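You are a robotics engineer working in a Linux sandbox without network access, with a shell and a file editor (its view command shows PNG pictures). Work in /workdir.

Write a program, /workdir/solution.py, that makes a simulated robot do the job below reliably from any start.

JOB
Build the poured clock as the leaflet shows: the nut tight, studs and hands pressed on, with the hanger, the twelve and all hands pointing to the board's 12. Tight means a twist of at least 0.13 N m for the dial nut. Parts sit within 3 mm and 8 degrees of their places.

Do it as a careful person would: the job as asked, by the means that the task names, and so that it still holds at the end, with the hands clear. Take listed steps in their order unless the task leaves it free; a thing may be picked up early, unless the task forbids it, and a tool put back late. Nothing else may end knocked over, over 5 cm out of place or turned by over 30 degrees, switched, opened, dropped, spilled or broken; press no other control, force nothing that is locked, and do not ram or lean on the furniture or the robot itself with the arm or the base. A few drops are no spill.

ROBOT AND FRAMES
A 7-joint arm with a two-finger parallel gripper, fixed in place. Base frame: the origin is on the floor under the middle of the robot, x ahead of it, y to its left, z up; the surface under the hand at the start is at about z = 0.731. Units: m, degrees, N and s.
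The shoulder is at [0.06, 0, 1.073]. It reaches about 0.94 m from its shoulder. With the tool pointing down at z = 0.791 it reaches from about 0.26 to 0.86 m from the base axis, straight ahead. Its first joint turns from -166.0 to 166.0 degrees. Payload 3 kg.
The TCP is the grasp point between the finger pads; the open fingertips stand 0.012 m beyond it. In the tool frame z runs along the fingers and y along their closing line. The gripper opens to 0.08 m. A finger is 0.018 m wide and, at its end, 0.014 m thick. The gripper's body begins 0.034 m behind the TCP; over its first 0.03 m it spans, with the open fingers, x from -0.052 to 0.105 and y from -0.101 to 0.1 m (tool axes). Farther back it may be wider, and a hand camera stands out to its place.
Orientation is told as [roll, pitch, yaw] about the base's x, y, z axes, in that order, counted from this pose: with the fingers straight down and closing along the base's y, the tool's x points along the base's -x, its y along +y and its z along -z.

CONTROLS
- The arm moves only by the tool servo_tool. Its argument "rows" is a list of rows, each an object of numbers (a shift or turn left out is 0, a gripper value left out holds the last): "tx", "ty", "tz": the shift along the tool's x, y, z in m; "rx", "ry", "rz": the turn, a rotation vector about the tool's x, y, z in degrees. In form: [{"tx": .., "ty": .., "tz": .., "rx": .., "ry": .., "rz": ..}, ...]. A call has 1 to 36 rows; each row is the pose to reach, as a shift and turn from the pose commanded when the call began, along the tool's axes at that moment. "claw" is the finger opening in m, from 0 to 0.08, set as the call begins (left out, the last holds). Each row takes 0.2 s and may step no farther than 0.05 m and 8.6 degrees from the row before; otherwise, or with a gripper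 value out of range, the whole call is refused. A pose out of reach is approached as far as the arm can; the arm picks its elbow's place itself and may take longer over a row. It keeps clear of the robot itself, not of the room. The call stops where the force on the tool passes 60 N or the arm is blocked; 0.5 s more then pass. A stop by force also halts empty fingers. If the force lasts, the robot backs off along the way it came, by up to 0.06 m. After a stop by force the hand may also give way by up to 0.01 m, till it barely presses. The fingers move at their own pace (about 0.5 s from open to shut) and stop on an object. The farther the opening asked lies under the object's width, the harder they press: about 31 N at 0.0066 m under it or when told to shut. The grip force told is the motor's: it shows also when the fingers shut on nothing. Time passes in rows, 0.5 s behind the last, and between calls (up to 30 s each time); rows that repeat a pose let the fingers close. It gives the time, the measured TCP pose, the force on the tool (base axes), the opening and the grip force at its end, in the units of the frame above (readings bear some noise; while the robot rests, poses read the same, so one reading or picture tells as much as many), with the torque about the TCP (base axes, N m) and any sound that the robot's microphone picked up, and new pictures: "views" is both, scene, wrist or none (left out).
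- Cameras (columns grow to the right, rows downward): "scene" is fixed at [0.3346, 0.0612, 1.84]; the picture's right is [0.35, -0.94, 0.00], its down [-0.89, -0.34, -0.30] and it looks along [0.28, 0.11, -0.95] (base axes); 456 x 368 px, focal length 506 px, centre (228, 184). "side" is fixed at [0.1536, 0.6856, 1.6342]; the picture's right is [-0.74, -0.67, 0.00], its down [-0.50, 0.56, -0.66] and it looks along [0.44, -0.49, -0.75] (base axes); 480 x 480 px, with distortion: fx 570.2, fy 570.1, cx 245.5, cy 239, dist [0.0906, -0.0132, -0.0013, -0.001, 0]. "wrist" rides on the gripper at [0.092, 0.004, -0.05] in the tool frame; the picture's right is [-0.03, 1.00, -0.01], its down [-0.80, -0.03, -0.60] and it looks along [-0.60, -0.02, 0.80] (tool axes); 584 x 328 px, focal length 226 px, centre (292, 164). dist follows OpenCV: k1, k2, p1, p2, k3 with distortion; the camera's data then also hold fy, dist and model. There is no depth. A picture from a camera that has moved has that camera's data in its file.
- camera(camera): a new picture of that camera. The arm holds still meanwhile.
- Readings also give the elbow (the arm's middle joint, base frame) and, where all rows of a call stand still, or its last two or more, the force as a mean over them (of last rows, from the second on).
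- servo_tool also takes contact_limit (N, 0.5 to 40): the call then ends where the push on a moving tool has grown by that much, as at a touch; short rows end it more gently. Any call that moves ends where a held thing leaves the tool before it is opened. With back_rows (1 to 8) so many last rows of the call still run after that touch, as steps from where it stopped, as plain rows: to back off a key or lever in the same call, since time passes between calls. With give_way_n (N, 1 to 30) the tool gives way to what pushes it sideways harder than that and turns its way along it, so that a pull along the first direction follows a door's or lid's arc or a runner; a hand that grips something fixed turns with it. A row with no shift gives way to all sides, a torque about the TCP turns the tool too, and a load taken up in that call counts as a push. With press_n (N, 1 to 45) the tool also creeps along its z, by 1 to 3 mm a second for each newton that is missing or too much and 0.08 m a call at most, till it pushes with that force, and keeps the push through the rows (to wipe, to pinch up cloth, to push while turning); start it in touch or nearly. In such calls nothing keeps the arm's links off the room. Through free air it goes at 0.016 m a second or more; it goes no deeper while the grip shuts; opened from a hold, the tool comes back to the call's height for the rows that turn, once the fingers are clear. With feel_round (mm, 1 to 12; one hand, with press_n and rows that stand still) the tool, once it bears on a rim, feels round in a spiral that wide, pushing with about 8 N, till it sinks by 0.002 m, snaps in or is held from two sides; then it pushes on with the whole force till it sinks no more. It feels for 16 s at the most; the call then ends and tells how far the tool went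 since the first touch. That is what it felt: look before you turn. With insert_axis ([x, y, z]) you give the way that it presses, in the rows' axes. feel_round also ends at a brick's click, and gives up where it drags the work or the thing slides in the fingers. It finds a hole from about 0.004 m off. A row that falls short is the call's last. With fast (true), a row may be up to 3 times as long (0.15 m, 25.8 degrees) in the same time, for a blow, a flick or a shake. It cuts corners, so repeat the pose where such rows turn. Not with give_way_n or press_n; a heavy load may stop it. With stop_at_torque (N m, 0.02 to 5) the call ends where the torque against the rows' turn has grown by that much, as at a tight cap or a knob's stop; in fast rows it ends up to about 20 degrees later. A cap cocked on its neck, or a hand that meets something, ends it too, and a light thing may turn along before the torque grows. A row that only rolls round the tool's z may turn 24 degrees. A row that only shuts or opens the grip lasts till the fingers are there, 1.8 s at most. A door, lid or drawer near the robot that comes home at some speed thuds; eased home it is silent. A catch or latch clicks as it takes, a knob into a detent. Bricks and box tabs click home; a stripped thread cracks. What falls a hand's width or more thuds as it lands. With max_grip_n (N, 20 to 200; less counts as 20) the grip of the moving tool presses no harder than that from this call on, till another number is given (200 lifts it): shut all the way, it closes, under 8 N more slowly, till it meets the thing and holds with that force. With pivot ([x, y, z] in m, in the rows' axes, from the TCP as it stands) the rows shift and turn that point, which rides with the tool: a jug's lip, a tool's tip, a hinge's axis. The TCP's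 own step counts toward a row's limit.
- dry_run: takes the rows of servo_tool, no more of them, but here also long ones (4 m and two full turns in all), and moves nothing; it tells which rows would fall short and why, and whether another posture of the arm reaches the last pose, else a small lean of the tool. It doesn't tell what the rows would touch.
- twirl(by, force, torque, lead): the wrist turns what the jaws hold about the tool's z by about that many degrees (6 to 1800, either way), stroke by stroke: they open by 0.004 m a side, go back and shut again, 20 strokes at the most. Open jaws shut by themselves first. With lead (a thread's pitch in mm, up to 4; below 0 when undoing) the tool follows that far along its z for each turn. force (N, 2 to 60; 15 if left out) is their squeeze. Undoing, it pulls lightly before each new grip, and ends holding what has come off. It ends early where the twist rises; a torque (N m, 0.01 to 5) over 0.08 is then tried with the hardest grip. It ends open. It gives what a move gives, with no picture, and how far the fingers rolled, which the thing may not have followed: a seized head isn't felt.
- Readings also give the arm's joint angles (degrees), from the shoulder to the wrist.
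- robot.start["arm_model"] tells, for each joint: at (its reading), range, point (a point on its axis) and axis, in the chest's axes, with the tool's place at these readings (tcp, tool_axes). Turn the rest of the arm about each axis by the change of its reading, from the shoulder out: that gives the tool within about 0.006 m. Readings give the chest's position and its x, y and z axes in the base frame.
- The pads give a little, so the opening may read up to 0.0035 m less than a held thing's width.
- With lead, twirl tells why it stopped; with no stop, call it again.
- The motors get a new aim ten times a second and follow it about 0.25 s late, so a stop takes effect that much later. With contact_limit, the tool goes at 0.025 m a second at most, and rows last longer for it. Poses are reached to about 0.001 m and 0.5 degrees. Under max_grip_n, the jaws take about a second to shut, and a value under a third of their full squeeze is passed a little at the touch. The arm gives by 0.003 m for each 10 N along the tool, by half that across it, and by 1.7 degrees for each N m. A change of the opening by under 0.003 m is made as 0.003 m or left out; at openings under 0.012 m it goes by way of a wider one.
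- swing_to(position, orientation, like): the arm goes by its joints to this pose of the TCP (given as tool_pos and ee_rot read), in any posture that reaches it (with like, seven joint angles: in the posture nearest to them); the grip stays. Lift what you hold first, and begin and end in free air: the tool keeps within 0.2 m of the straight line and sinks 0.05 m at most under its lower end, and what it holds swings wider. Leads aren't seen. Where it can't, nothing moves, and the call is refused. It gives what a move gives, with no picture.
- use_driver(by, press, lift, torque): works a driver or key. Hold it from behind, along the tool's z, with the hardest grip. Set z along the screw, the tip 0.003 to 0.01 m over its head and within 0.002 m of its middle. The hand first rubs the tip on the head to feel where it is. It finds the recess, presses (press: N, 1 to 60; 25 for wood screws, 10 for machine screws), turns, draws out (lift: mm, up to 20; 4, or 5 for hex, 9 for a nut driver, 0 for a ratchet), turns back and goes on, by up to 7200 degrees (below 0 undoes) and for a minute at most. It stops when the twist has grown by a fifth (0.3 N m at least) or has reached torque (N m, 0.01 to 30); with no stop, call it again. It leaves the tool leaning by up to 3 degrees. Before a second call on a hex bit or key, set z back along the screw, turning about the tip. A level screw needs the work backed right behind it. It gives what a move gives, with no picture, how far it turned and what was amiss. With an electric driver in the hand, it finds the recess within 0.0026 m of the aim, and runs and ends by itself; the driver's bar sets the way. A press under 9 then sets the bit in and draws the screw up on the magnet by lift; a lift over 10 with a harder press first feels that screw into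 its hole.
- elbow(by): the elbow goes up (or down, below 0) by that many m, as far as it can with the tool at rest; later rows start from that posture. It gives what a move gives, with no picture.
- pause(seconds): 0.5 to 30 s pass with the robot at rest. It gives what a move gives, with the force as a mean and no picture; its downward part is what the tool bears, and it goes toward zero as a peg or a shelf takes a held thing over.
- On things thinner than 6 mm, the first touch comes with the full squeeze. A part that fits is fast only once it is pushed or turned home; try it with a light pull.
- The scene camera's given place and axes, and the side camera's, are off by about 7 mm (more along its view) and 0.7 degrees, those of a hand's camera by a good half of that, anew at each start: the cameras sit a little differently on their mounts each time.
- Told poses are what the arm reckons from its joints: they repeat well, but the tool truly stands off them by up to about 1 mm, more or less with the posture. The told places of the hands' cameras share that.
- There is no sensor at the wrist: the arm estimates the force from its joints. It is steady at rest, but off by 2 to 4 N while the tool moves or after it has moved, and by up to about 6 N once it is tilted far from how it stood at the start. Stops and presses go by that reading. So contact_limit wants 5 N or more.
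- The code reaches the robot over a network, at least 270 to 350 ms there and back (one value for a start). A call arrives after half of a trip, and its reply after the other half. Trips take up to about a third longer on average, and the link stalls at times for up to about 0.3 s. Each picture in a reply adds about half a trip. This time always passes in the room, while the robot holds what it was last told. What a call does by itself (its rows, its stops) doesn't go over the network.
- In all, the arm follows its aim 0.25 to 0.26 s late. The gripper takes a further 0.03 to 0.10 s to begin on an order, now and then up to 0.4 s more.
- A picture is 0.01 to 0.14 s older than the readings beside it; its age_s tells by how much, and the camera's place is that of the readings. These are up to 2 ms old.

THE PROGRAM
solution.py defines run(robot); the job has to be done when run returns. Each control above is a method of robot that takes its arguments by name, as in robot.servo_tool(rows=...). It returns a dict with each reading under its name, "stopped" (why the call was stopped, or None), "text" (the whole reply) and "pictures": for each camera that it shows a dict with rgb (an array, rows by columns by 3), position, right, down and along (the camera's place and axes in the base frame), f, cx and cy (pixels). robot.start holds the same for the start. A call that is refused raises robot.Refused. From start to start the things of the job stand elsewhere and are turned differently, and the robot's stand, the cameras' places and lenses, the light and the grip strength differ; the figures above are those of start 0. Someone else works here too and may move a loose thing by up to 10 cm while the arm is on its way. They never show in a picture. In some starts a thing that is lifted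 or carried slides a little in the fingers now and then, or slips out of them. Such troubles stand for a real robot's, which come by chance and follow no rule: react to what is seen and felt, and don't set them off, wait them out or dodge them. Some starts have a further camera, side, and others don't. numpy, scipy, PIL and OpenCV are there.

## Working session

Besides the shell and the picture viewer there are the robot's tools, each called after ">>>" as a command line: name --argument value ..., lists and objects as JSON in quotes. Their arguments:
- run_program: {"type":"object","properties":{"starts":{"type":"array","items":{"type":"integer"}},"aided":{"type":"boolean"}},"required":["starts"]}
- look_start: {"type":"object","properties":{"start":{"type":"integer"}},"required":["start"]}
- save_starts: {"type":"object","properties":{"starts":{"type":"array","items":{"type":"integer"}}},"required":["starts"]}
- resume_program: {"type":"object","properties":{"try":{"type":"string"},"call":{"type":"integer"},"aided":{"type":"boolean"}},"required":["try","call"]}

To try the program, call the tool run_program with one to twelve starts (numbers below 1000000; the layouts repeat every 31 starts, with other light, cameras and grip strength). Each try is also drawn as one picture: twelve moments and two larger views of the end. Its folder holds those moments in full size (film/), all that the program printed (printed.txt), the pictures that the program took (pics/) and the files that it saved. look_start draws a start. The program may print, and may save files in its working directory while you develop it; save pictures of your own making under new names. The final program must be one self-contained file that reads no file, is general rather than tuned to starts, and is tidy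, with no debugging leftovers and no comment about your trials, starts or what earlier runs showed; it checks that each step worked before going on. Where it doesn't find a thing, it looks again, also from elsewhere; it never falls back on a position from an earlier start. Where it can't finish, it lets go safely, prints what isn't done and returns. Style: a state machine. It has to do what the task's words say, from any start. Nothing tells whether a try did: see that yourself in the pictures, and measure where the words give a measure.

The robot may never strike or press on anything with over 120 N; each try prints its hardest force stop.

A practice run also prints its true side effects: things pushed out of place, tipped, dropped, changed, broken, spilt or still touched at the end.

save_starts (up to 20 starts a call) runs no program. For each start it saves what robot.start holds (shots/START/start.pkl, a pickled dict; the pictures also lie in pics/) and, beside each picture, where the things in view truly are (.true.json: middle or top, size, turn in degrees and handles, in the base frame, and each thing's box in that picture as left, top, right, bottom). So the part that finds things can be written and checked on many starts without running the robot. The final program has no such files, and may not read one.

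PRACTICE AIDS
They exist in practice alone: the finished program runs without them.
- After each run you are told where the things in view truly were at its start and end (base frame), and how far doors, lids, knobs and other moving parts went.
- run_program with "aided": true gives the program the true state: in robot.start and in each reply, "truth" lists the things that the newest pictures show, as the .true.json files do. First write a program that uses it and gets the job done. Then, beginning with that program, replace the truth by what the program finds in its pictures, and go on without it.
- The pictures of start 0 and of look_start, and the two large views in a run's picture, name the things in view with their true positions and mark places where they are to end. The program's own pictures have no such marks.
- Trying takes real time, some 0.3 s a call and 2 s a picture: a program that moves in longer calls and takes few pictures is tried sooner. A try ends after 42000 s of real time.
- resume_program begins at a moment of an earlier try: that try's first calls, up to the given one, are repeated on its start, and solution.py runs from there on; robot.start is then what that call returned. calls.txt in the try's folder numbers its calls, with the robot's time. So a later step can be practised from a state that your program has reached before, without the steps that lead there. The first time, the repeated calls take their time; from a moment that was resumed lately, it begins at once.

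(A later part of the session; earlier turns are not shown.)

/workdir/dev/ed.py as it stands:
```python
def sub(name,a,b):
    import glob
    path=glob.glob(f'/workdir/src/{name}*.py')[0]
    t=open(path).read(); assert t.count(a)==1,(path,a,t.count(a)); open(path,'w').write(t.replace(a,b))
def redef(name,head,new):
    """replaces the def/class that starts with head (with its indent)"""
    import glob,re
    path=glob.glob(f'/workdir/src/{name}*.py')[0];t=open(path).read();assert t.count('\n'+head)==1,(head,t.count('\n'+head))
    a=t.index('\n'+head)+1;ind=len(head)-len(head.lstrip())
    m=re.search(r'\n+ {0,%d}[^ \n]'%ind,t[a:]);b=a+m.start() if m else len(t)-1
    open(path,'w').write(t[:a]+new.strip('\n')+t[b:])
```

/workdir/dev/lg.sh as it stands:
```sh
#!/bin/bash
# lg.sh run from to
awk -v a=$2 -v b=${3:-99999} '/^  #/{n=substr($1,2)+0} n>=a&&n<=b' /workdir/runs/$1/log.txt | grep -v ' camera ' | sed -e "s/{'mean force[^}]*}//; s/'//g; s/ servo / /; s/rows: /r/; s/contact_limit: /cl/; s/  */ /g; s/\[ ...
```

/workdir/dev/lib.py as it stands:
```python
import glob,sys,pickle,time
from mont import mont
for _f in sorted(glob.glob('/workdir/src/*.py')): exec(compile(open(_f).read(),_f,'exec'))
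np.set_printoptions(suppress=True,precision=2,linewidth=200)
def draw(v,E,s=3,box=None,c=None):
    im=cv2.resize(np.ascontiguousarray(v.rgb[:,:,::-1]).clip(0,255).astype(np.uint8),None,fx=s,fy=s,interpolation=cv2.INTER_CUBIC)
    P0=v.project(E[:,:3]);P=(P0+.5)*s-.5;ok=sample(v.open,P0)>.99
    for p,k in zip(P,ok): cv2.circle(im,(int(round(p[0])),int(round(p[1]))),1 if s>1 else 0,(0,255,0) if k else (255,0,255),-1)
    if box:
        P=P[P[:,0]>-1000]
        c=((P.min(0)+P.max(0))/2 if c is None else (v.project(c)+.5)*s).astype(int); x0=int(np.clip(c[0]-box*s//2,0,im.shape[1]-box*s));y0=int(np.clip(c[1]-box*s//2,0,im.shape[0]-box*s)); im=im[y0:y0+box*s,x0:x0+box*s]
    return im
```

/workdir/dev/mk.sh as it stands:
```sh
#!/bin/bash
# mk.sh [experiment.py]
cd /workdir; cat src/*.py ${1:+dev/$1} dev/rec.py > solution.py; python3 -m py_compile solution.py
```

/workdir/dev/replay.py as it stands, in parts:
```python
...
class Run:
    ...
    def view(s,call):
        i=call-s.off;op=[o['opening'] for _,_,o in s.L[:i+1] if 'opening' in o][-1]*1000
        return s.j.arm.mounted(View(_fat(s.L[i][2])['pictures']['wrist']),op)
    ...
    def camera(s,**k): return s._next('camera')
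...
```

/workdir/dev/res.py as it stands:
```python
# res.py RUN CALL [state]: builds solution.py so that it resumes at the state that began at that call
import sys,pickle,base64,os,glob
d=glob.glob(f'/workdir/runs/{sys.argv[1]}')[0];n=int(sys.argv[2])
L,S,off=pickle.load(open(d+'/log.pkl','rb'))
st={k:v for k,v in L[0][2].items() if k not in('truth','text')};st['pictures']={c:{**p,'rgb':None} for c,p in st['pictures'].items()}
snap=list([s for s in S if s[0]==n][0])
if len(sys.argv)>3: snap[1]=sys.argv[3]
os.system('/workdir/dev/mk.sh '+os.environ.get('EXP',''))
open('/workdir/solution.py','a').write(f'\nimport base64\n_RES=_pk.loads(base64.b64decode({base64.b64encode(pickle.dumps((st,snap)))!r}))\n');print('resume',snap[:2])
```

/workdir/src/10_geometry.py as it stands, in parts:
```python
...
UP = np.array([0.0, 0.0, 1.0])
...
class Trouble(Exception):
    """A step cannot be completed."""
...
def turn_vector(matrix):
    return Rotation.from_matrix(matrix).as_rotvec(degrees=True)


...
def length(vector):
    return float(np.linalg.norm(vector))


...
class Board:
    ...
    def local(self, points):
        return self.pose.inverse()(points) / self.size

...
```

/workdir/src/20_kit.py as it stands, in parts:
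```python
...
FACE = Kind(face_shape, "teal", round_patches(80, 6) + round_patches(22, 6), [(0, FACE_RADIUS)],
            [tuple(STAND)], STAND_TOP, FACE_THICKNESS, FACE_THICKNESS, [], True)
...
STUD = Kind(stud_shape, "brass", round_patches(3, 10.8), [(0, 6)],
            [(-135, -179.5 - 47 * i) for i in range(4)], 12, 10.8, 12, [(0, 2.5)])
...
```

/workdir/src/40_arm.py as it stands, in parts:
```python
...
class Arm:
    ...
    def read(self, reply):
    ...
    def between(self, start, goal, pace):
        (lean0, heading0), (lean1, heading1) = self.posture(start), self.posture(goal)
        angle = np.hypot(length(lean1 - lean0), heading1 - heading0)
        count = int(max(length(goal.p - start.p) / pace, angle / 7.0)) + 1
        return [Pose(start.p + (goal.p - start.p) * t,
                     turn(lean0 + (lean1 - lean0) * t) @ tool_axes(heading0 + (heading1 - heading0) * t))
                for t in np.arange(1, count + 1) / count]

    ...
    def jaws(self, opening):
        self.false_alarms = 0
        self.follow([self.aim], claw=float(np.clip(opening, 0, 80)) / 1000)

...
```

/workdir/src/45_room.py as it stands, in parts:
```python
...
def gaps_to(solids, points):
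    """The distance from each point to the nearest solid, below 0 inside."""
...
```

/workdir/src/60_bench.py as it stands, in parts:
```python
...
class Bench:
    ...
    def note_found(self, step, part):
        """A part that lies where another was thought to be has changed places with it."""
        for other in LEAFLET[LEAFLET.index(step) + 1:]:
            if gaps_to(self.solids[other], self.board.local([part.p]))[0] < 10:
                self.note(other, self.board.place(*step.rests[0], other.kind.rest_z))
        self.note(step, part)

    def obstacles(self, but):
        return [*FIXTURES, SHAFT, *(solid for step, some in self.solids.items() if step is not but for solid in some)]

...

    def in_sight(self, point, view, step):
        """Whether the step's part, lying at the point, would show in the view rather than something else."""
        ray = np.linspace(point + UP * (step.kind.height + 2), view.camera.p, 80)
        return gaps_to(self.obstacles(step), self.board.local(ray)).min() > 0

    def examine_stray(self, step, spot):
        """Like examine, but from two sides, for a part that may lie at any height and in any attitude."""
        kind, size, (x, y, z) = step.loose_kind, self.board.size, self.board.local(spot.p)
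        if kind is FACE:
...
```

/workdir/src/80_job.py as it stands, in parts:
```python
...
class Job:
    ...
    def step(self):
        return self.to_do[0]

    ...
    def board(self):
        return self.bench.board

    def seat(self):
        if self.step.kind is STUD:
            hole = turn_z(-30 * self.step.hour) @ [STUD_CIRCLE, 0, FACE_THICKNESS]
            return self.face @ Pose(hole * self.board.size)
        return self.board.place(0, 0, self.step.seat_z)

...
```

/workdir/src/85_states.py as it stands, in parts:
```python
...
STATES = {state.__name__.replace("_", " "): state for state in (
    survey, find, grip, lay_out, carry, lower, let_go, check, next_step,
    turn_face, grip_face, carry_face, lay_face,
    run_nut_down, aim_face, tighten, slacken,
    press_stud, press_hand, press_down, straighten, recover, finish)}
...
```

```bash
cd /workdir && cat src/80* src/85*
```

```text
# ---------------------------------------------------------------- what the states share

class Job:
    """What is known about the work so far."""

    def __init__(self, robot):
        self.robot, self.arm = robot, Arm(robot)
        self.bench = None
        self.cameras = {}           # the true places of the fixed cameras
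        self.face = None            # the face's pose once it is on the shaft
        self.mishap = self.arm.pose.p  # where a part was last lost from the jaws
        self.to_do = list(LEAFLET)
        self.begin_step()

    def begin_step(self):
        self.visits = Counter()     # how often each state has run for this step
        self.part = None            # where its part was last seen lying
        self.view = None            # the view in which it was seen
        self.take = None            # the tool's pose when it took the part
        self.hold = None            # the part's pose in the tool's frame while it is held
        self.put = None             # the tool's pose for putting it on its seat
        self.heading = None         # the direction in which the hand takes, and then lays, the face
        self.lead = FACE_DRAG       # how far ahead the face is set before the nut is tightened
        self.fast = False           # whether it has snapped home or come tight

    @property
    def step(self):
        return self.to_do[0]

    @property
    def board(self):
        return self.bench.board

    def seat(self):
        if self.step.kind is STUD:
            hole = turn_z(-30 * self.step.hour) @ [STUD_CIRCLE, 0, FACE_THICKNESS]
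            return self.face @ Pose(hole * self.board.size)
        return self.board.place(0, 0, self.step.seat_z)

    def askew(self, pose):
        """How far a part points away from the board's 12."""
        return wrap(pose.yaw - self.board.pose.yaw)

    def gripping(self):
        return self.arm.holds(self.step.kind.width * self.board.size)

    def release(self, rise):
        self.arm.jaws(self.step.kind.width + 8)
        self.hold = None
        self.arm.go(self.arm.aim.raised(rise), pace=15)

    def empty_hand(self):
        """Puts what the jaws still hold back where it was taken, and draws the open hand away."""
        arm, kind = self.arm, self.step.kind
        if self.hold is not None and self.gripping() and not self.fast:
            self.bench.travel(self.take.raised(25), pace=20)
            arm.sink(self.take.p[2])
        self.hold = None
        if kind is FACE:
            arm.open_wide()
        else:
            arm.jaws(max(arm.opening, kind.width) + 8)
        arm.move(arm.within_reach(arm.aim.shifted(-35 * arm.aim.R[:, 2])), pace=10)
        arm.move(arm.within_reach(arm.aim.raised(max(self.board.at(0, 0, TRAVEL_Z)[2] + 40 - arm.aim.p[2], 0))))

    def sight_clock(self):
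        """Looks at the clock from two sides and brings the places of shaft and face up to date."""
        board, size = self.board, self.board.size
        views = [self.bench.look_at(board.at(0, 0, FACE_TOP), heading, 15, 75) for heading in (0, 90)]
        if self.face is None:
            shape, guess, yaws = nest_shape, board.pose, [0]
        else:
            shape, guess, yaws = face_shape, board.place(0, 0, POST_TOP), ALL_YAWS
        _, seen = search(views, shape, guess, size, 14, 1, yaws)[0]
        seen, quality = refine(views, shape, seen, size, [3, 3, 0.2, 0, 0, 3])
        shaft, shaft_quality = refine(views, shaft_shape(min(self.step.seat_z + self.step.kind.height, 93)),
                                      board.pose.shifted((seen.p - board.pose.p) * [1, 1, 0]), size,
                                      [0.5, 0.5, 0, 0, 0, 0], (2, 1.5, 1.5))
        trace("sight", quality, board.local(seen.p)[:2], self.askew(seen), shaft_quality, board.local(shaft.p)[:2])
        if quality < 0.55:
            raise Trouble("the clock does not look as it should")
        if self.face is None:
            board.pose = Pose(shaft.p, seen.R)
        else:
            board.pose, self.face = shaft, seen
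        return views

    def second_look(self):
        """Makes sure that the part still lies where it was seen; gives the small correction to its place."""
        kind = self.step.kind if self.part.tilt < 45 else self.step.loose_kind
        shape, size, view = kind.tipped(Pose(R=self.part.R)).shape, self.board.size, self.arm.look()
        seen, _ = refine([self.view, view], shape, Pose(self.part.p), size, [3, 3, 0.3, 0, 0, 5 * self.step.kind.pointed])
        _, quality = refine([view], shape, seen, size, [0.3, 0.3, 0, 0, 0, 0], (2,))
        trace("before grip", quality, seen.p - self.part.p)
        if quality < 0.45 or length(seen.p - self.part.p) > 2:
            raise Trouble("it is no longer where it was")
        return seen.p - self.part.p

    def see_in_hand(self):
        """Corrects the hold if the hand camera shows that the part has slid, tipped or turned in the jaws."""
        kind, size, view = self.step.kind, self.board.size, self.arm.look()
        expected = view.tool @ self.hold

        def fitted(guess, sway):
            return refine([view], kind.shape, guess, size, [3, 0.5, sway / 6, 0, sway, 5 * kind.pointed], (5, 4, 3, 2))

        seen, quality = fitted(expected, 0)
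        trace("in hand", quality, (expected.inverse() @ seen).p[0], (expected.inverse() @ seen).yaw)
        if quality < 0.7:
            tips, yaws = (range(-16, 17, 8), np.arange(-24, 25, 2)) if kind.pointed else ([0], [0])
            guesses = [search([view], kind.shape, expected @ pitched(tip), size, (reach, 0), 0.5, yaws,
                              kind.colour, kind.patches)[0][1] for tip in tips for reach in (0, 8)]
            seen, quality = max((fitted(guess, 6 * kind.pointed) for guess in guesses), key=lambda match: match[1])
            trace("in hand again", quality, (expected.inverse() @ seen).p, turn_vector((expected.inverse() @ seen).R))
            if quality < 0.78:
                return
        slide = expected.inverse() @ seen
        change = np.r_[slide.p, turn_vector(slide.R)]
        noise = [1.8, np.inf, np.inf, np.inf, 3, np.inf if kind is HANGER else 1]
        self.hold = self.hold.nudged(change * (np.abs(change) > noise))

    def see_face_in_hand(self):
        """Corrects the hold by the fixed cameras; False if the arm hides the face from all of them."""
        for name, camera in self.cameras.items():
            view = View(self.robot.camera(camera=name)["pictures"][name])
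            view.camera = camera
            _, seen = search([view], face_shape, self.arm.pose @ self.hold, self.board.size, 20, 1,
                             np.arange(-16, 17, 2.0))[0]
            seen, quality = refine([view], face_shape, seen, self.board.size, [4, 4, 0, 0, 0, 3], (2, 2, 1.5))
            trace("face in hand", name, quality, ((self.arm.pose @ self.hold).inverse() @ seen).p, self.askew(seen))
            if quality > 0.55:
                self.hold = self.arm.pose.inverse() @ seen
                return True
        return False


# ---------------------------------------------------------------- states: finding and fetching

def survey(job):
    """Finds the board. Each further attempt moves the arm elsewhere and asks every camera."""
    arm, pictures = job.arm, job.robot.start["pictures"]
    attempt = job.visits["survey"] - 1
    if attempt:
        aside = (55, -55, 0)[attempt % 3]
        arm.go(Pose(arm.shoulder + turn_z(aside) @ [400, 0, 40], tool_axes(aside)))
        pictures = {name: job.robot.camera(camera=name)["pictures"][name] for name in pictures}
    score, board = best_match(spot_board(View(pictures[name]), arm.shoulder[2] - SHOULDER_OVER_TABLE)
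                              for name in (pictures if attempt else ["scene"]))
    trace("board", score)
    if score < 0.35:
        raise Trouble("the work board is not in sight")
    job.bench = Bench(arm, calibrate_on_board(arm, board))
    job.cameras = fixed_cameras(pictures, job.board)
    trace(job)
    return "find"


def find(job):
    """Looks where the part was last seen, then on the rests for it, then everywhere else."""
    bench, step, kind = job.bench, job.step, job.step.kind

    def sightings():
        if job.part is not None:
            in_hole = kind is STUD and job.part.tilt < 45
            yield bench.examine(kind, job.part) if in_hole else bench.examine_stray(step, job.part)
        for rest in step.rests:
            yield bench.examine(kind, job.board.place(*rest, kind.rest_z))
        for spot in bench.likely_spots(step, job.mishap):
            yield bench.examine_stray(step, spot)

    for job.part, job.view in filter(None, sightings()):
        bench.note_found(step, job.part)
        return "turn face" if kind is FACE else "grip"
    raise Trouble("it is nowhere to be seen")


def grip(job):
    """Takes a second look from just above the part, then closes the jaws on it."""
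    arm, bench, step, kind, size = job.arm, job.bench, job.step, job.step.kind, job.board.size
    poses = bench.grasp(step, job.part, job.seat())
    if poses is None:
        return "lay out"
    take, job.put = poses
    bench.travel(take.raised(25))
    shift = job.second_look()
    job.take, job.part = take.shifted(shift), job.part.shifted(shift)
    arm.jaws(kind.width + 12)
    arm.settle(job.take.raised(kind.height + 3))
    lies_flat = kind.height < 3 and bench.room(take.raised(-1), kind.width, step) < 0
    if arm.sink(job.take.p[2] - 4 * lies_flat, touch=6):
        arm.trim(job.take.p[2])
    elif arm.pose.p[2] < job.take.p[2] + 2:
        arm.go(arm.aim.raised(0.6))
    else:
        raise Trouble("the fingers met something on their way down")
    if kind is RUBBER:
        arm.pinch(kind.width * size)
    else:
        arm.jaws(0)
    if not job.gripping():
        raise Trouble("the jaws did not close on it")
    if not kind.pointed and job.part.tilt < 45:
        job.part = Pose(job.part.p, turn_z(take.yaw))
    job.hold = arm.pose.inverse() @ job.part
    trace("hold", job.hold.p, arm.opening - kind.width * size, arm.reply["grip_force"])
    job.hold.p[1] = 0
    return "straighten" if length(job.part.p - job.seat().p) < 3 else "carry"


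def lay_out(job):
    """Brings a part that cannot be gripped for fitting, as it lies, to where it can."""
    arm, bench, kind = job.arm, job.bench, job.step.kind
    take, put = bench.clearing_move(job.step, job.part)
    before = take.shifted(-20 * take.R[:, 2])
    arm.jaws(kind.width + 18)
    bench.travel(before.raised(3), pace=25)
    arm.move(take.raised(-2 * (kind.height < 3)), pace=3, contact_limit=6)
    if kind is RUBBER:
        arm.pinch(kind.width * job.board.size)
    else:
        arm.jaws(0)
    arm.go(take.raised(3), before.raised(3), pace=5)
    if arm.opening < 3:
        raise Trouble("the jaws did not close on it")
    bench.travel(put.raised(20), pace=30)
    arm.sink(put.p[2], touch=6)
    job.part, job.mishap = put @ take.inverse() @ job.part, put.p
    arm.jaws(kind.width + 18)
    arm.go(put.raised(45), pace=15)
    return "find"


def carry(job):
    """Brings the part over its seat, and makes sure that it is still in the jaws as it was."""
    arm, kind, seat = job.arm, job.step.kind, job.seat()
    above = 12 if kind is STUD else job.board.at(0, 0, SHAFT_TIP + 6)[2] - seat.p[2]

    def onto_seat():
        axes = seat.R @ job.hold.R.T if kind.pointed else job.put.R
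        return Pose(seat.p - axes @ job.hold.p, axes)

    arm.go(arm.aim.raised(25), pace=10)
    job.bench.travel(onto_seat().raised(above + 10))
    if not job.gripping():
        raise Trouble("it has slipped out of the jaws")
    if kind is not RUBBER:
        job.see_in_hand()
    job.put = onto_seat()
    arm.settle(job.put.raised(above))
    arm.sounds = ""
    return "lower"


# ---------------------------------------------------------------- states: fitting

def lower(job):
    """Lowers the part over the shaft or into its hole, and feels round where it catches on an edge."""
    arm, step = job.arm, job.step
    home = job.put.p[2] + (THREAD_TOP - step.seat_z) * job.board.size * (step.kind is NUT)
    if step.fixing == "let go":
        home += job.seat().p[2] + 0.7 - job.put(finger_points(arm.opening))[:, 2].min()
    play = 1.5 if step.kind in (HOUR, MINUTE) else 3
    for attempt in range(4):
        arm.sink(home - 0.5 * (step.fixing != "let go"), touch=6)
        trace("lowered", arm.pose.p - job.put.p, arm.pose.p[2] - home, arm.force, arm.sounds)
        if arm.pose.p[2] < home + (3.5 if attempt else 2.5) or "snap" in arm.sounds:
            return step.fixing
        arm.follow([arm.aim] * 2, press_n=7, feel_round=play, insert_axis=list(map(float, -UP @ arm.aim.R)))
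        trace("felt", arm.pose.p - job.put.p, arm.stopped)
    raise Trouble("it does not go down on its seat")


def run_nut_down(job):
    """Spins the nut down the thread until it is just short of the washer."""
    height = job.board.local(job.part.p)[2] if job.hold is None else THREAD_TOP
    job.hold, lead = None, THREAD_PITCH / job.board.size / 360
    while height > NUT_SHORT + 0.05:
        angle = min(STROKE, (height - NUT_SHORT) / lead)
        if not turn_nut(job.bench, angle, height):
            raise Trouble(f"a stroke was {job.arm.stopped}")
        height -= angle * lead
    job.release(45)
    return "aim face"


def aim_face(job):
    """Sets the face, while it is still loose, as far ahead of the 12 as tightening drags it back."""
    for _ in range(3):
        job.sight_clock()
        miss = job.lead - job.askew(job.face)
        if abs(miss) < 1.5:
            break
        twist_face(job.bench, job.face, miss)
    return "tighten"


def tighten(job):
    """Turns the nut until the twist has stopped three strokes in a row, and gives it a last nip."""
    stops = 0
    for stroke in range(12):
        stops = 0 if turn_nut(job.bench, STROKE, stop_at_torque=TIGHT if stroke < 7 else 0.8 * TIGHT) else stops + 1
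        trace("stroke", stops, round(bearing(job.board.pose.p - job.arm.shoulder) + 185 - job.arm.posture(job.arm.pose)[1]))
        if stops == 3:
            turn_nut(job.bench, NIP)
            job.fast = True
            return "let go"
    raise Trouble("it does not come tight")


def slacken(job):
    """Frees the face again when tightening has left it askew."""
    job.fast, job.lead = False, np.clip(job.lead - job.askew(job.face) / 2, 0, 7)
    for _ in range(2):
        turn_nut(job.bench, -200)
    job.release(45)
    return "aim face"


def press_stud(job):
    """The studs stand outside the posts, so one finger presses while the other keeps the face from tipping."""
    arm, head = job.arm, job.seat()(UP * (STUD.height + 1) * job.board.size)
    if job.hold is not None:
        job.release(20)
    arm.jaws(80)
    tool = job.bench.straddle(job.step, head)
    job.bench.travel(tool.raised(12))
    arm.settle(tool.raised(2))
    job.fast = arm.push_home(52, 2.5, head + (tool.p - head) * 0.25 / job.visits["press stud"])
    arm.go(tool.raised(45))
    return "check"


def press_hand(job):
    job.fast = job.arm.push_home(48, 1.5)
    return "let go"


def press_down(job):
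    """Pushes a part that has stayed high on the shaft down, with a fingertip on either side of the shaft."""
    arm, board, top = job.arm, job.board, job.step.seat_z + job.step.kind.height
    width = max([2 * radius for radius, _, high in SHAFT_SECTIONS if high > top], default=0)
    over = board.tool(0, 0, SHAFT_TIP + 24)
    job.bench.travel(over.raised(10))
    arm.jaws(width + 2.5)
    arm.settle(over)
    arm.sink(board.at(0, 0, top)[2] + FINGERTIP + 1, touch=6)
    if job.step.fixing == "press hand":
        job.fast = arm.push_home(53, 2)
    arm.go(over.raised(10), pace=15)
    return "check"


def straighten(job):
    """Turns a part that sits askew on the shaft towards the 12."""
    arm, shaft = job.arm, Pose(job.board.pose.p)
    job.hold = None
    arm.go(shaft @ Pose(R=turn_z(-job.askew(job.part))) @ shaft.inverse() @ arm.aim)
    return "let go"


def let_go(job):
    job.release(45)
    return "check"


def check(job):
    """Sees whether the part sits on its seat as it should, and if not, chooses the remedy."""
    step, kind, size = job.step, job.step.kind, job.board.size
    views = job.sight_clock()
    seat = job.seat()
    score, part = best_match(search(views, kind.shape, seat.raised(height), size, 1.4, 0.7,
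                                    ALL_YAWS if kind.pointed else [0], kind.colour, kind.patches)[0]
                             for height in (range(7) if kind is NUT else [0]))
    part, quality = refine(views, kind.shape, part, size, [1, 1, 2, 0, 0, 5 * kind.pointed])
    trace("check", score, quality, part.p - seat.p, job.askew(part))
    if score < 0.48 or quality < 0.6:
        hanging = kind in (HANGER, RUBBER, BRASS) and job.visits["press down"] < job.visits["lower"]
        return "press down" if hanging else "find"
    job.part, job.view = part, views[0]
    if kind is NUT:
        if part.p[2] > seat.p[2] + 1.5:
            return "run nut down"
        if not job.fast:
            return "aim face"
        allowed = min(ASKEW + 1 + job.visits["slacken"] / 2, 6.5)
        return "slacken" if abs(job.askew(job.face)) > allowed else "next step"
    if kind is not FACE and kind.pointed and abs(job.askew(part)) > ASKEW:
        return "grip"
    if step.fixing != "let go" and not job.fast:
        return "press stud" if kind is STUD else "press down"
    return "next step"


def next_step(job):
    job.bench.note(job.step, job.seat())
    print(f"{job.to_do.pop(0).name}: done")
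    job.begin_step()
    return "find" if job.to_do else "finish"


# ---------------------------------------------------------------- states: the face

def turn_face(job):
    """Turns the face on its stand until the hand can both take it and lay it with the twelve ahead."""
    pairs = face_headings(job.bench, job.step, job.part)
    turns = [wrap(take - lay + FACE_DRAG - job.askew(job.part)) for take, lay in pairs]
    for (take, _), angle in zip(pairs, turns):
        if abs(angle) <= 1:
            job.heading = take
            return "grip face"
    twist_face(job.bench, job.part, turns[0])
    return "find"


def grip_face(job):
    arm = job.arm
    over, before, job.take = taking_poses(job.board, job.part, job.heading)
    arm.go(arm.within_reach(arm.aim.raised(40)), over.raised(75), over, pace=30, claw=0.08)
    arm.go(before, job.take, pace=5, contact_limit=10)
    arm.jaws(0)
    if not 0.4 < arm.opening / FACE_THICKNESS < 2.5:
        raise Trouble("the jaws did not close on its rim")
    job.heading += FACE_DRAG - job.askew(job.part)
    leaning, (holding, _, _) = laying_poses(job.board, job.heading)
    job.hold = holding.inverse() @ leaning
    return "carry face"


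def carry_face(job):
    """Brings the face over the shaft and sees how it sits in the jaws, swinging it into sight if need be."""
    arm, shaft = job.arm, Pose(job.board.pose.p)
    leaning, (holding, _, _) = laying_poses(job.board, job.heading)
    arm.go(job.take.raised(20), pace=5)
    arm.go(job.take.raised(90), pace=15)
    arm.go(holding.raised(70), holding.raised(28), pace=20)
    for swing in (35, 70):
        if not job.gripping() or job.see_face_in_hand():
            break
        shown = shaft @ Pose(UP * 70, turn_z(swing)) @ shaft.inverse() @ holding
        arm.go(arm.aim.raised(shown.p[2] - arm.aim.p[2]), shown, pace=20)
    else:
        job.see_face_in_hand()
    if not job.gripping():
        raise Trouble("it has slipped out of the jaws")
    better = job.heading + leaning.yaw - (holding @ job.hold).yaw
    if all(job.bench.room(pose, 80, job.step) >= 0 for pose in laying_poses(job.board, better)[1]):
        job.heading = better
    return "lay face"


def lay_face(job):
    """Threads the face over the shaft, leans it on the far posts and lets its near side down."""
    arm = job.arm
    leaning, (holding, down, away) = laying_poses(job.board, job.heading)
    holding = holding.shifted(leaning.p - holding(job.hold.p))
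    arm.go(holding.raised(arm.aim.p[2] - holding.p[2]), holding.raised(28), pace=20)
    arm.settle(holding.raised(19))
    arm.sink(holding.p[2])
    trace("face down", arm.pose.p - holding.p, arm.force)
    if arm.pose.p[2] > holding.p[2] + 9:
        raise Trouble("its hole does not go over the shaft")
    job.face, job.hold = job.seat(), None
    arm.open_wide()
    arm.go(down, pace=3)
    arm.go(away, pace=8)
    arm.go(away.raised(80))
    return "check"


# ---------------------------------------------------------------- states: setbacks and the end

def recover(job):
    """Frees the hand and takes the step up again from wherever its part turns out to be."""
    if job.bench is None:
        return "survey"
    if job.hold is not None:
        job.mishap = job.arm.pose.p
    job.empty_hand()
    return "check" if job.visits["lower"] or job.visits["lay face"] else "find"


def finish(job):
    """Lets go, lifts the hand clear and tells what is left to do."""
    arm = job.arm
    with suppress(Trouble, job.robot.Refused):
        if job.to_do and job.bench is not None:
            job.empty_hand()
    with suppress(job.robot.Refused):
        arm.move(arm.within_reach(arm.aim.raised(100)), claw=0.06)
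    print("Not done: " + ", ".join(step.name for step in job.to_do) if job.to_do else "The clock is built.")
    return None


STATES = {state.__name__.replace("_", " "): state for state in (
    survey, find, grip, lay_out, carry, lower, let_go, check, next_step,
    turn_face, grip_face, carry_face, lay_face,
    run_nut_down, aim_face, tighten, slacken,
    press_stud, press_hand, press_down, straighten, recover, finish)}
PATIENCE = 7  # how often a state may run for one step


def run(robot):
    job, state = Job(robot), "survey"
    job, state = trace.resume(job, state)
    while state:
        job.visits[state] += 1
        if job.visits[state] > PATIENCE:
            state = "finish"
        trace(job, state)
        try:
            state = STATES[state](job)
        except (Trouble, robot.Refused) as trouble:
            print(f"{job.step.name}, {state}: {trouble}")
            trace("TROUBLE", state, trouble)
            state = "recover"
```

```bash
cd /workdir && cat dev/rec.py; ls runs | tail -8; bash dev/lg.sh 033_start17 0 99999 200 | head -80
```

```text
# ---- dev recorder
import pickle as _pk, traceback as _tb
_LOG=[]; _TXT=open('log.txt','w'); _SNAP=[]; _OFF=[0]
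def log(*a): print(*[round(float(x),2) if isinstance(x,(float,np.floating)) else x for x in a],file=_TXT,flush=True)
np.set_printoptions(suppress=True,precision=1,linewidth=200)
_B=[];_LAST={}
def _truth(T):
    b=_B[-1];n=0
    for t in T:
        key=t['name']
        if 'centre' not in t: continue
        if key=='hour stud':
            c=np.array(t['centre']);key=None
            if any(k[0]=='S' and length(np.array(v[0])-c)<.0012 for k,v in _LAST.items()): continue
            key='S%d'%len(_LAST)
        v=(t['centre'],t['yaw'],t['tilt'])
        if _LAST.get(key)!=v:
            _LAST[key]=v; log('      T',t['name'],b.local(np.array(t['centre'])*1000).round(1),'yaw %.0f'%wrap(t['yaw']+90-b.pose.yaw),'tilt',t['tilt'],'z',((np.array(t['foot_top_z'])*1000-b.pose.p[2])/b.size).round(1))
def _loc(o):
    if not _B: return o['tool_pos'],o['ee_rot']
    b=_B[-1];return b.local(np.array(o['tool_pos'])*1000).round(1),np.round(np.array(o['ee_rot'])-[0,0,b.pose.yaw],1)
def _slim(o):
    o=dict(o);o['pictures']={c:{**p,'rgb':cv2.imencode('.png',np.asarray(p['rgb']))[1]} for c,p in (o.get('pictures') or {}).items()};return o
class _Rec:
    def __init__(s,r): s._r=r; s.start=r.start; s.Refused=r.Refused; _LOG.append(('start',{},_slim(r.start)))
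    def __getattr__(s,n):
        def f(**k):
            try: o=getattr(s._r,n)(**k)
            except s._r.Refused as e:
                log('REFUSED',n,e); raise
            _LOG.append((n,k,_slim(o)));i=len(_LOG)-1+_OFF[0]
            skip=('stopped','text','clock','tool_pos','ee_rot','force','moment','opening','grip_force','joint angles','elbow',"joints allow a turn about the tool's z of",'chest position','chest axes','truth','pictures','taken','mean force','stops so far')
            ex={a:b for a,b in o.items() if a not in skip and not a.startswith('stopped')}
            kk={a:(len(b) if a=='rows' else (round(b,4) if isinstance(b,float) else b)) for a,b in k.items() if a!='insert_axis'}
            if 'tool_pos' in o: log(f'  #{i} {o["clock"]:.0f}s',n[:5],kk,*_loc(o),'F',o['force'],'o',round(o['opening']*1000,1),o['grip_force'],o['stopped'] or '',ex or '')
            else: log(f'  #{i}',n,kk,o['text'] if n!='camera' else '')
            if 'truth' in o and _B: _truth(o['truth'])
            return o
        return f
def _enc(x):
    if isinstance(x,Pose): return ('@P',x.p,x.R)
    if isinstance(x,Board): return ('@B',_enc(x.pose),x.size)
    if isinstance(x,Step): return ('@S',LEAFLET.index(x))
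    if isinstance(x,View): return None
    if isinstance(x,Counter): return ('@C',dict(x))
    if isinstance(x,dict): return ('@D',[(_enc(k),_enc(v)) for k,v in x.items() if k not in('robot','arm','bench','reply')])
    if isinstance(x,(list,tuple)): return [_enc(v) for v in x]
    return x
def _dec(x):
    if isinstance(x,list): return [_dec(v) for v in x]
    if not isinstance(x,tuple): return x
    return {'@P':lambda:Pose(x[1],x[2]),'@B':lambda:Board(_dec(x[1]),x[2]),'@S':lambda:LEAFLET[x[1]],'@C':lambda:Counter(x[1]),'@D':lambda:{_dec(k):_dec(v) for k,v in x[1]}}[x[0]]()
def trace(*a):
    if not isinstance(a[0],Job): return log(' ',*a)
    job=a[0]
    if job.bench and not _B: _B.append(Board(job.board.pose,job.board.size))
    if len(a)>1:
        i=len(_LOG)-1+_OFF[0];log('==',i,job.step.name if job.to_do else '-',':',a[1])
        if job.bench: _SNAP.append((i,a[1],_enc(vars(job)),_enc(vars(job.arm)),_enc(vars(job.bench))))
def _restore(job,snap):
    job.bench=Bench.__new__(Bench);job.bench.arm=job.arm
    for o,d in zip((job,job.arm,job.bench),snap[2:]): vars(o).update(_dec(d))
    job.bench.solids={k:[list(s)+[s[5]-k.kind.height-3]*(len(s)==6) for s in v] for k,v in job.bench.solids.items()}
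def _resume(job,state):
    if not _RES: return job,state
    _restore(job,_RES[1]);_OFF[0]=_RES[1][0];return job,_RES[1][1]
trace.resume=_resume
_RES=None
_run=run
def run(robot):
    r=_Rec(robot)
    if _RES: r.start={**_RES[0],'pictures':{c:{**p,'rgb':np.zeros((8,8,3),np.uint8)} for c,p in _RES[0]['pictures'].items()}};_LOG[0]=('start',{},_slim(r.start))
    try: _run(r)
    except Exception: log('TROUBLE CRASH',_tb.format_exc()); print(_tb.format_exc()[-600:])
    finally: _pk.dump((_LOG,_SNAP,_OFF[0]),open('log.pkl','wb')); _TXT.close()
029_start22
029_start23
029_start24
029_start8
030_start17
031_start17
032_start17
033_start17
== 327 stud at 9 : recover
 #328 639s {r1, claw: 0.02} [1.8 71.1 115.5] [-0.1 8.1 -0.2] F [-1.4, 0.3, 0.1] o 19.8 0.0 
 T poured face [0. -0.1 73.9] yaw 0 tilt 0 z [70.8 77. ]
 T dial nut [0. -0.1 82.1] yaw 142 tilt 0 z [79. 85.2]
 T hour stud [70.8 -0.5 80.1] yaw 62 tilt 0 z [71.8 87.3]
 T hour stud [0.5 -71.5 80.1] yaw 4 tilt 0 z [71.8 87.3]
 T hour stud [-71.3 -0.6 80.1] yaw -126 tilt 0 z [71.8 87.3]
 T hour stud [0.4 70.6 81.1] yaw 155 tilt 0 z [73.9 89.3]
 T hour hand [-106.8 282.4 18.4] yaw 160 tilt 0 z [15.3 21.5]
 T minute hand [38.1 279.3 18.4] yaw 0 tilt 0 z [15.3 21.5]
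 T second hand [-30. 350. 19.4] yaw 0 tilt 0 z [15.3 24.5]
 T movement [0. -0.1 78. ] yaw 0 tilt 0 z [51.3 104.8]
 T work board [-20.5 -0.5 28.7] yaw 0 tilt 0 z [-14.5 70.8]
 T leaflet [248.9 0.3 122.2] yaw 0 tilt 0 z [-14.5 258. ]
 #329 641s {r4} [6.4 70.9 151. ] [-0.1 8.1 -0.2] F [-0.7, 0.4, -0.6] o 19.8 0.0 
 #330 642s {r1} [6.3 71.1 154.9] [-0.1 8.1 -0.2] F [-0.4, -1.0, -0.2] o 19.8 0.1 
== 330 stud at 9 : find
 #331 645s {r11, claw: 0.06} [-196. -59.4 49.6] [-1.8 2.1 -35.4] F [0.0, 0.3, 0.7] o 59.6 0.0 
 examine 0.02 0.0 [-156.1 -302.9 12.3] -75.0
 #333 649s {r10, claw: 0.06} [-253.1 -235.3 69.8] [-1.8 2.1 -35.4] F [-1.3, -0.2, 0.1] o 59.6 0.1 
 examine 0.09 0.44 [-155.9 -307. 12. ] 0.0
 #335 652s {r10, claw: 0.06} [-102.1 -263.3 62.4] [-1.8 2.1 -35.4] F [0.4, 0.7, -0.1] o 59.6 0.0 
 examine 0.42 0.29 [-140.6 -183.2 12. ] 0.0
 #337 654s {r1, claw: 0.06} [-97.3 -260. 63.6] [-1.9 2. -35.4] F [-0.6, 0.4, 0.2] o 59.6 0.1 {out of reach, approached as far as the arm can: row 1 (row 1: the arm is stretched; short by 0.017 m and 0
 TROUBLE find a move was out of reach in row 1 (row 1: the arm is stretched; short by 0.017 m and 0.0 degrees)
== 337 stud at 9 : recover
 #338 656s {r1, claw: 0.0676} [-97.1 -260. 63.7] [-1.9 1.9 -35.4] F [-0.6, 0.4, 0.1] o 67.8 0.0 
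 #339 657s {r4} [-104.6 -250.7 99.5] [-1.9 1.9 -35.4] F [0.0, 0.4, 0.3] o 67.8 0.0 
 #340 659s {r2} [-107.2 -247.8 186.2] [-1.9 1.9 -35.4] F [-1.1, 0.2, -0.5] o 67.8 0.0 
== 340 stud at 9 : find
 #341 662s {r11, claw: 0.06} [-127.7 -278.8 69.7] [-0.2 -0.1 0.1] F [-0.3, 0.8, 0.6] o 59.6 0.0 
 examine 0.23 0.35 [-138.2 -328.9 12.3] -75.0
 #343 664s {r1, claw: 0.06} [-127.9 -280. 69.8] [-0.2 -0.1 0.1] F [-0.9, 1.7, 0.2] o 59.6 0.1 
 examine 0.23 0.24 [-138.4 -328.9 12. ] 0.0
 #345 666s {r3, claw: 0.06} [-89. -179.7 69.3] [-0.3 -0.1 -0. ] F [-1.1, 0.1, 0.9] o 59.6 0.2 
 examine 0.38 0.24 [-142.1 -179.5 12. ] 0.0
 #347 668s {r2, claw: 0.06} [-88.7 -226.8 69. ] [-0.1 0. 0.1] F [0.0, 1.2, 0.2] o 59.6 0.0 
 examine 0.3 0.21 [-142.1 -226.5 12. ] 0.0
 #349 669s {r1, claw: 0.06} [-103.8 -258.9 69.2] [-0.1 -0.1 0.1] F [0.0, 1.0, 0.1] o 59.6 0.0 
 examine 0.22 0.18 [-143.1 -272.2 12. ] 0.0
 #351 675s {r19, claw: 0.06} [-10.3 -135.5 63.2] [0.1 0.1 89.9] F [0.3, -0.3, 1.1] o 59.6 0.1 
 likely [-0. -70. 0.]
 #353 680s {r19, claw: 0.06} [-141.7 -0.4 63.4] [-0.1 -0.1 0.1] F [-0.6, -0.2, 0.8] o 59.6 0.0 
 likely [-70. 0. 0.]
 #355 684s {r9, claw: 0.06} [15.1 0.2 189. ] [-0.2 0. 0.1] F [-0.5, -0.5, 1.3] o 59.6 0.0 
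 T brass [-1.4 -0.4 78. ] yaw 178 tilt 0 z [77. 79.]
 likely [0. 0. 76.] 1.06@67,0 1.01@-1,69 0.97@-1,-70 0.76@-70,0
 #357 689s {r21, claw: 0.06} [53.6 -22. 139.8] [-0.2 0. -115. ] F [-0.1, 0.9, 0.9] o 59.6 0.1 
 #359 695s {r21, claw: 0.06} [56. 3.7 145.1] [0. 0.2 17.7] F [-1.2, -0.1, 0.9] o 59.6 0.0 
 #360 699s {r16, claw: 0.06} [57.3 23.3 139.7] [0.2 0.1 114.9] F [-1.0, 0.0, 1.6] o 59.6 0.1 
 stray 1.05 0.76 [70.4 -0.4 74.8] 135.0 180.0
 stray 0.55 0.62 [70. -0.3 75. ] 85.56 90.0
 stray 0.57 0.61 [70.1 -0.4 75. ] 92.17 90.0
== 361 stud at 9 : grip
== 361 stud at 9 : lay out
 TROUBLE lay out it cannot be gripped where it lies
== 361 stud at 9 : recover
 #362 703s {r1, claw: 0.0676} [57.3 23.3 139.9] [0.2 0.1 114.9] F [-0.9, 0.0, 1.7] o 67.8 0.0 
 #363 704s {r4} [57.6 23.4 175.9] [0.1 0.1 114.9] F [-0.5, -0.1, 0.5] o 67.8 0.1 
 #364 706s {r1} [57.1 23.4 185.6] [0.2 0.1 114.9] F [0.6, 0.6, 0.7] o 67.8 0.1 
== 364 stud at 9 : find
 #365 711s {r21, claw: 0.06} [56.1 -2.8 164.2] [0. 0. -18.] F [-0.6, 0.0, 0.8] o 59.6 0.0 
 #366 715s {r16, claw: 0.06} [55.6 -22. 149.5] [-0.1 -0.2 -115.3] F [-0.4, 1.3, 0.1] o 59.6 0.0 
 #368 721s {r21, claw: 0.06} [58.2 3.7 149. ] [0. 0.1 17.3] F [-1.3, 1.0, 0.4] o 59.6 0.0 
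 #369 725s {r16, claw: 0.06} [60.2 22.5 148.9] [-0.1 -0.1 114.7] F [-1.0, 0.8, 0.7] o 59.6 0.0 
 stray 1.05 0.76 [70.4 -0.4 74.5] -45.0 180.0
 stray 0.52 0.59 [70.3 -0.2 74.7] 104.17 90.0
 stray 0.52 0.58 [70.4 -0.5 74.8] 68.81 90.0
== 370 stud at 9 : grip
== 370 stud at 9 : lay out
 TROUBLE lay out it cannot be gripped where it lies
== 370 stud at 9 : recover
 #371 729s {r1, claw: 0.0676} [60.2 22.5 148.8] [-0.1 -0.1 114.7] F [-1.1, 0.7, 0.6] o 67.8 0.1 
 #372 731s {r4} [60.1 22.5 184.8] [-0.1 -0.1 114.6] F [-0.5, 1.0, 0.1] o 67.8 0.1 
 #373 732s {r1} [60.2 22.8 185.8] [-0.1 -0.1 114.7] F [-1.1, 0.1, 0.5] o 67.8 0.0 
== 373 stud at 9 : find
 #374 737s {r21, claw: 0.06} [57.6 -3.5 164.6] [-0.1 -0.2 -17.7] F [-0.4, -0.1, 1.2] o 59.6 0.0 
 #375 741s {r16, claw: 0.06} [56.1 -22.3 149.1] [-0.1 -0.2 -115.4] F [-0.1, 1.1, 2.2] o 59.6 0.1 
 #377 747s {r21, claw: 0.06} [58.3 3.6 149.3] [-0.1 0.2 17.1] F [-0.7, -1.1, 1.4] o 59.6 0.0 
 #378 751s {r16, claw: 0.06} [59.8 22.7 149. ] [0. 0.3 114.6] F [-0.8, 0.8, 1.3] o 59.6 0.1 
```

```bash
cd /workdir && grep -l "left the tool" runs/02[5-9]*/log.txt | while read f; do python3 - $f <<'P'
import sys,re
t=open(sys.argv[1]).read()
for blk in t.split('\n== ')[1:]:
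    head=blk.split('\n')[0]
    if 'left the tool' in blk and 'rubber' not in head:
        print(sys.argv[1].split('/')[1],head)
        for l in blk.split('\n')[1:]:
            if l.startswith('  #'): print('   ',re.sub(' +',' ',l)[:230])
P
done
```

```text
027_start0 334 stud at 9 : grip
     #335 619s servo {'rows': 2} [-134.5 -320.2 53.3] [-0.2 0. 0. ] F [0.6, 0.8, 0.4] o 59.8 0.0 
     #336 camera {'camera': 'wrist'} 
     #337 621s servo {'rows': 1, 'claw': 0.024} [-135.4 -320.4 53.2] [-0.2 0.1 0. ] F [0.4, 1.1, -0.8] o 24.1 0.1 
     #338 622s servo {'rows': 1} [-134.6 -320.4 45.3] [-0.2 0.1 0. ] F [1.0, 0.9, -0.5] o 24.1 0.0 
     #339 623s servo {'rows': 1} [-134.9 -321.6 43.3] [-0.2 0.1 0. ] F [1.0, 0.7, -1.0] o 24.1 0.1 
     #340 624s servo {'rows': 1} [-134.7 -320.4 41.2] [-0.2 0.2 0. ] F [0.7, -1.0, -0.6] o 24.1 0.0 
     #341 626s servo {'rows': 5, 'contact_limit': 8.0} [-134.8 -321. 27. ] [-0.2 0.2 -0.1] F [1.1, -0.8, 0.3] o 24.1 0.1 
     #342 627s servo {'rows': 1, 'claw': 0.0} [-134.8 -320.9 27.1] [-0.2 0.1 0. ] F [1.1, -0.8, 0.4] o 9.9 31.3 
     #343 camera {'camera': 'wrist'} 
     #344 629s servo {'rows': 3} [-134.5 -320.9 53.6] [-0.2 0.1 -0.1] F [1.7, 0.5, 0.2] o 0.0 24.5 stopped in row 3: the held thing left the tool; the commanded pose is now the measured one {'stopped in row 3': 'the held thing left th
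028_start0 302 stud at 12 : carry
     #303 640s servo {'rows': 3} [-134.9 -179.8 53.4] [ 0. -0.1 0.2] F [1.6, 0.8, -0.4] o 0.0 24.4 stopped in row 3: the held thing left the tool; the commanded pose is now the measured one {'stopped in row 3': 'the held thing left th
029_start13 359 hour hand : recover
     #360 670s servo {'rows': 1, 'claw': 0.0241} [-96.8 278.1 26.5] [ 0. -0.1 7.6] F [-0.2, -2.1, 2.8] o 24.8 17.4 
     #361 671s servo {'rows': 4} [-96.5 278. 46.6] [ 0. -0.1 7.6] F [0.2, -1.8, 0.4] o 21.8 0.1 stopped in row 3: the held thing left the tool; the commanded pose is now the measured one {'stopped in row 3': 'the held thing left the t
     #362 672s servo {'rows': 3} [-97.5 277.8 187.8] [ 0. -0.1 7.6] F [-1.6, -2.0, 0.6] o 24.8 0.1 
029_start17 325 stud at 9 : carry
     #326 633s servo {'rows': 3} [-134.9 -318.5 53.1] [ 0.1 7.8 104.8] F [0.0, 0.0, 1.0] o 9.7 57.6 {'stops so far': '1, the hardest at 60 N'}
     #327 637s servo {'rows': 19} [-45.2 -61.3 145.5] [ 0.5 5.2 35.5] F [-1.3, -0.1, 0.8] o 0.0 43.4 stopped in row 13: the held thing left the tool; the commanded pose is now the measured one {'heard': 'thud', 'stops so far': '1, the
029_start20 284 stud at 3 : carry
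     #285 580s servo {'rows': 3} [-135.1 -227. 54. ] [ 0.1 0. -0. ] F [0.6, -0.2, -0.6] o 9.7 53.0 
     #286 582s servo {'rows': 8} [ -3.8 -70.9 134.4] [ 0. 0. -0.] F [-0.7, -1.0, 0.0] o 0.0 41.0 stopped in row 8: the held thing left the tool; the commanded pose is now the measured one {'heard': 'thud', 'stopped in row 8': 'the hel
```

```bash
cd /workdir && cat dev/x3.py dev/ed.py; cat dev/replay.py; sed -n 1,30p dev/show.py
```

```text
def x3(job):
    arm,b=job.arm,job.board
    for lean in (45,55,62,69,76):
        t=b.tool(-170,-90,50,80-180,-lean)
        if lean==45: job.bench.travel(t,claw=0.024)
        if not arm.move(t,contact_limit=8): break
        arm.sink(b.at(0,0,5)[2],touch=6)
        trace('lean',lean,b.local(arm.pose(finger_points(24)))[:,2].min(),arm.reply['moment'],arm.reply['joint angles'])
        arm.go(t)
    job.robot.camera(camera='scene')
    arm.go(arm.aim.raised(20))
    r=job.robot.elbow(by=0.1);trace(r['text'][:700])
    return None
STATES['x3']=x3
def sub(name,a,b):
    import glob
    path=glob.glob(f'/workdir/src/{name}*.py')[0]
    t=open(path).read(); assert t.count(a)==1,(path,a,t.count(a)); open(path,'w').write(t.replace(a,b))
def redef(name,head,new):
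    """replaces the def/class that starts with head (with its indent)"""
    import glob,re
    path=glob.glob(f'/workdir/src/{name}*.py')[0];t=open(path).read();assert t.count('\n'+head)==1,(head,t.count('\n'+head))
    a=t.index('\n'+head)+1;ind=len(head)-len(head.lstrip())
    m=re.search(r'\n+ {0,%d}[^ \n]'%ind,t[a:]);b=a+m.start() if m else len(t)-1
    open(path,'w').write(t[:a]+new.strip('\n')+t[b:])
from lib import *
import os
_d=os.getcwd();os.chdir('/tmp');_t=open('/workdir/dev/rec.py').read();import lib
exec(_t[:_t.index('_run=run')],vars(lib));os.chdir(_d)
lib.log=lambda *a:print(*[round(float(x),2) if isinstance(x,(float,np.floating)) else x for x in a])
np.set_printoptions(suppress=True,precision=2,linewidth=200)
def _fat(o): return {**o,'pictures':{c:{**p,'rgb':cv2.imdecode(p['rgb'],1)} for c,p in o['pictures'].items()}}
class Run:
    class Refused(Exception): pass
    def __init__(s,d):
        s.L,s.S,s.off=pickle.load(open(f'/workdir/runs/{d}/log.pkl','rb'));s.start=_fat(s.L[0][2]);s.i=1
    def job(s,call,state=None):
        snap=[x for x in s.S if x[0]<=call and state in(None,x[1])][-1];j=Job(s);lib._restore(j,snap);s.i=snap[0]+1-s.off;s.j=j;return j
    def view(s,call):
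        i=call-s.off;op=[o['opening'] for _,_,o in s.L[:i+1] if 'opening' in o][-1]*1000
        return s.j.arm.mounted(View(_fat(s.L[i][2])['pictures']['wrist']),op)
    def pics(s,a,b): return [i for i in range(a+1,min(b+1,len(s.L)+s.off)) if 'wrist' in s.L[i-s.off][2]['pictures']]
    def _next(s,n):
        while s.L[s.i][0]!=n: s.i+=1
        s.i+=1;return _fat(s.L[s.i-1][2])
    def camera(s,**k): return s._next('camera')
    def servo_tool(s,**k): return s._next('servo_tool')
import sys,pickle,cv2,numpy as np
from mont import mont
# show.py run calls|a-b ... [crop=x0,y0,x1,y1] [s=2] [cols=4]
a=sys.argv[1:];o=dict(x.split('=') for x in a if '=' in x);a=[x for x in a if '=' not in x]
ims=[];lab=[]
for x in a:
    if 'start' in x: L,S,off=pickle.load(open(f'/workdir/runs/{x}/log.pkl','rb'));continue
    r=x.split('-')
    for i in range(max(int(r[0]),off),min(int(r[-1])+1,len(L)+off)):
      for c,p in L[i-off][2]['pictures'].items():
        im=cv2.imdecode(p['rgb'],1)[:,:,::-1]
        if 'crop' in o: x0,y0,x1,y1=map(int,o['crop'].split(','));im=im[y0:y1,x0:x1]
        ims.append(im);lab.append(str(i))
cv2.imwrite('/workdir/v/a.png',mont(ims,int(o.get('cols',4)),float(o.get('s',1)),lab))
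```

```bash
cd /workdir/dev && cat > /tmp/e.py <<'E'
from ed import *
redef('60','    def in_sight(','''
    def in_sight(self, point, view, step):
        """Whether the step's part, lying at the point, would show in the view rather than something else."""
        others = [solid for other, some in self.solids.items() if other is not step and other.kind is not FACE
                  for solid in some]
        ray = self.board.local(np.linspace(point + UP * (step.kind.height + 2), view.camera.p, 80))
        return gaps_to(self.obstacles(step), ray).min() > 0 and gaps_to(others, self.board.local([point]))[0] > 1
''')
sub('85','''        bench.note_found(step, job.part)
        return''','''        bench.note_found(step, job.part)
        if length(job.part.p - job.seat().p) < 3:
            return "check"
        return''')
E
PYTHONPATH=. python3 /tmp/e.py
cat > x4.py <<'E'

# artificial drops
_P={'stud':1.0,'other':0.0};_SEED=[0]
_carry=STATES['carry'];_rng=[]
def xcarry(job):
    if not _rng: _rng.append(np.random.default_rng(int(job.board.pose.p[0]*10)+_SEED[0]))
    rng=_rng[0];arm=job.arm
    if job.visits['carry']>1 or rng.random()>_P['stud' if job.step.kind is STUD else 'other']: return _carry(job)
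    follow,n=arm.follow,[0]
    def cut(poses,**o):
        n[0]+=1
        if n[0]<2: return follow(poses,**o)
        del arm.follow
        fine=[]
        for p in poses: fine+=arm.between(fine[-1] if fine else arm.aim,p,9)
        k=int(rng.random()*len(fine));follow(fine[:k+1][::-3][::-1] if length(turn_vector(poses[0].R.T@poses[-1].R))<10 else fine[:k+1])
        arm.jaws(job.step.kind.width+3);arm.jaws(0)
        raise Trouble('dropped on purpose')
    arm.follow=cut
    return _carry(job)
STATES['carry']=xcarry
E
grep -h "== .* stud at 12 : find" ../runs/029_start{8,14,16,21,23,24}/log.txt; EXP=x4.py python3 res.py 029_start8 $(grep -h "== .* stud at 12 : find" ../runs/029_start8/log.txt | cut -d' ' -f2) ; grep -n "== .*next step" ../runs/029_start8/log.txt | sed -n 5p
```

```text
== 223 stud at 12 : find
== 232 stud at 12 : find
== 237 stud at 12 : find
== 292 stud at 12 : find
== 205 stud at 12 : find
== 283 stud at 12 : find
resume [223, 'next step']
518:== 223 dial nut : next step
```

>>> resume_program --try "029_start8" --call 223 --aided true

```text
start 8: the program ran to its end; ended at 642 s after 97 calls; force stops 0; side effects: none; picture: runs/034_start8/film.png
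truly, at the start (base frame, m): clock hanger middle [0.695, 0.453, 0.764], turned -49.0 degrees; rubber washer middle [0.618, 0.384, 0.763], turned -49.0 degrees; poured clock face middle [0.924, 0.104, 0.801], turned -50.0 degrees; brass washer middle [0.579, 0.428, 0.762], turned -28.0 degrees; dial nut middle [0.564, 0.336, 0.761], turned 141.0 degrees; hour stud middle [0.748, 0.069, 0.76], turned -98.0 degrees; hour stud middle [0.778, 0.036, 0.76], turned -83.0 degrees; hour stud middle [0.807, 0.002, 0.76], turned 117.0 degrees; hour stud middle [0.837, -0.032, 0.76], turned -126.0 degrees; hour hand middle [0.482, 0.412, 0.762], turned -60.0 degrees; minute hand middle [0.583, 0.503, 0.762], turned 121.0 degrees; second hand middle [0.491, 0.514, 0.764], turned -49.0 degrees; clock movement middle [0.732, 0.283, 0.819], turned -49.0 degrees
truly, at the end (base frame, m): clock hanger middle [0.746, 0.296, 0.802], turned -48.0 degrees; rubber washer middle [0.732, 0.283, 0.811], turned -61.0 degrees; poured clock face middle [0.733, 0.283, 0.815], turned -49.0 degrees; brass washer middle [0.733, 0.283, 0.819], turned -30.0 degrees; dial nut middle [0.732, 0.283, 0.823], turned 27.0 degrees; hour stud middle [0.784, 0.328, 0.821], turned -102.0 degrees; hour stud middle [0.778, 0.036, 0.76], turned -83.0 degrees; hour stud middle [0.807, 0.002, 0.76], turned 117.0 degrees; hour stud middle [0.837, -0.032, 0.76], turned -126.0 degrees; hour hand middle [0.482, 0.412, 0.762], turned -60.0 degrees; minute hand middle [0.583, 0.503, 0.762], turned 121.0 degrees; second hand middle [0.491, 0.514, 0.764], turned -49.0 degrees; clock movement middle [0.732, 0.283, 0.819], turned -49.0 degrees; clock work board middle [0.718, 0.27, 0.772], turned -49.0 degrees
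dial nut: done
stud at 12, carry: dropped on purpose
stud at 12: done
stud at 6, lay out: it cannot be gripped where it lies
stud at 6, lay out: it cannot be gripped where it lies
stud at 6, lay out: it cannot be gripped where it lies
stud at 6, lay out: it cannot be gripped where it lies
stud at 6, lay out: it cannot be gripped where it lies
stud at 6, lay out: it cannot be gripped where it lies
stud at 6, lay out: it cannot be gripped where it lies
Not done: stud at 6, stud at 3, stud at 9, hour hand, minute hand, second hand
```

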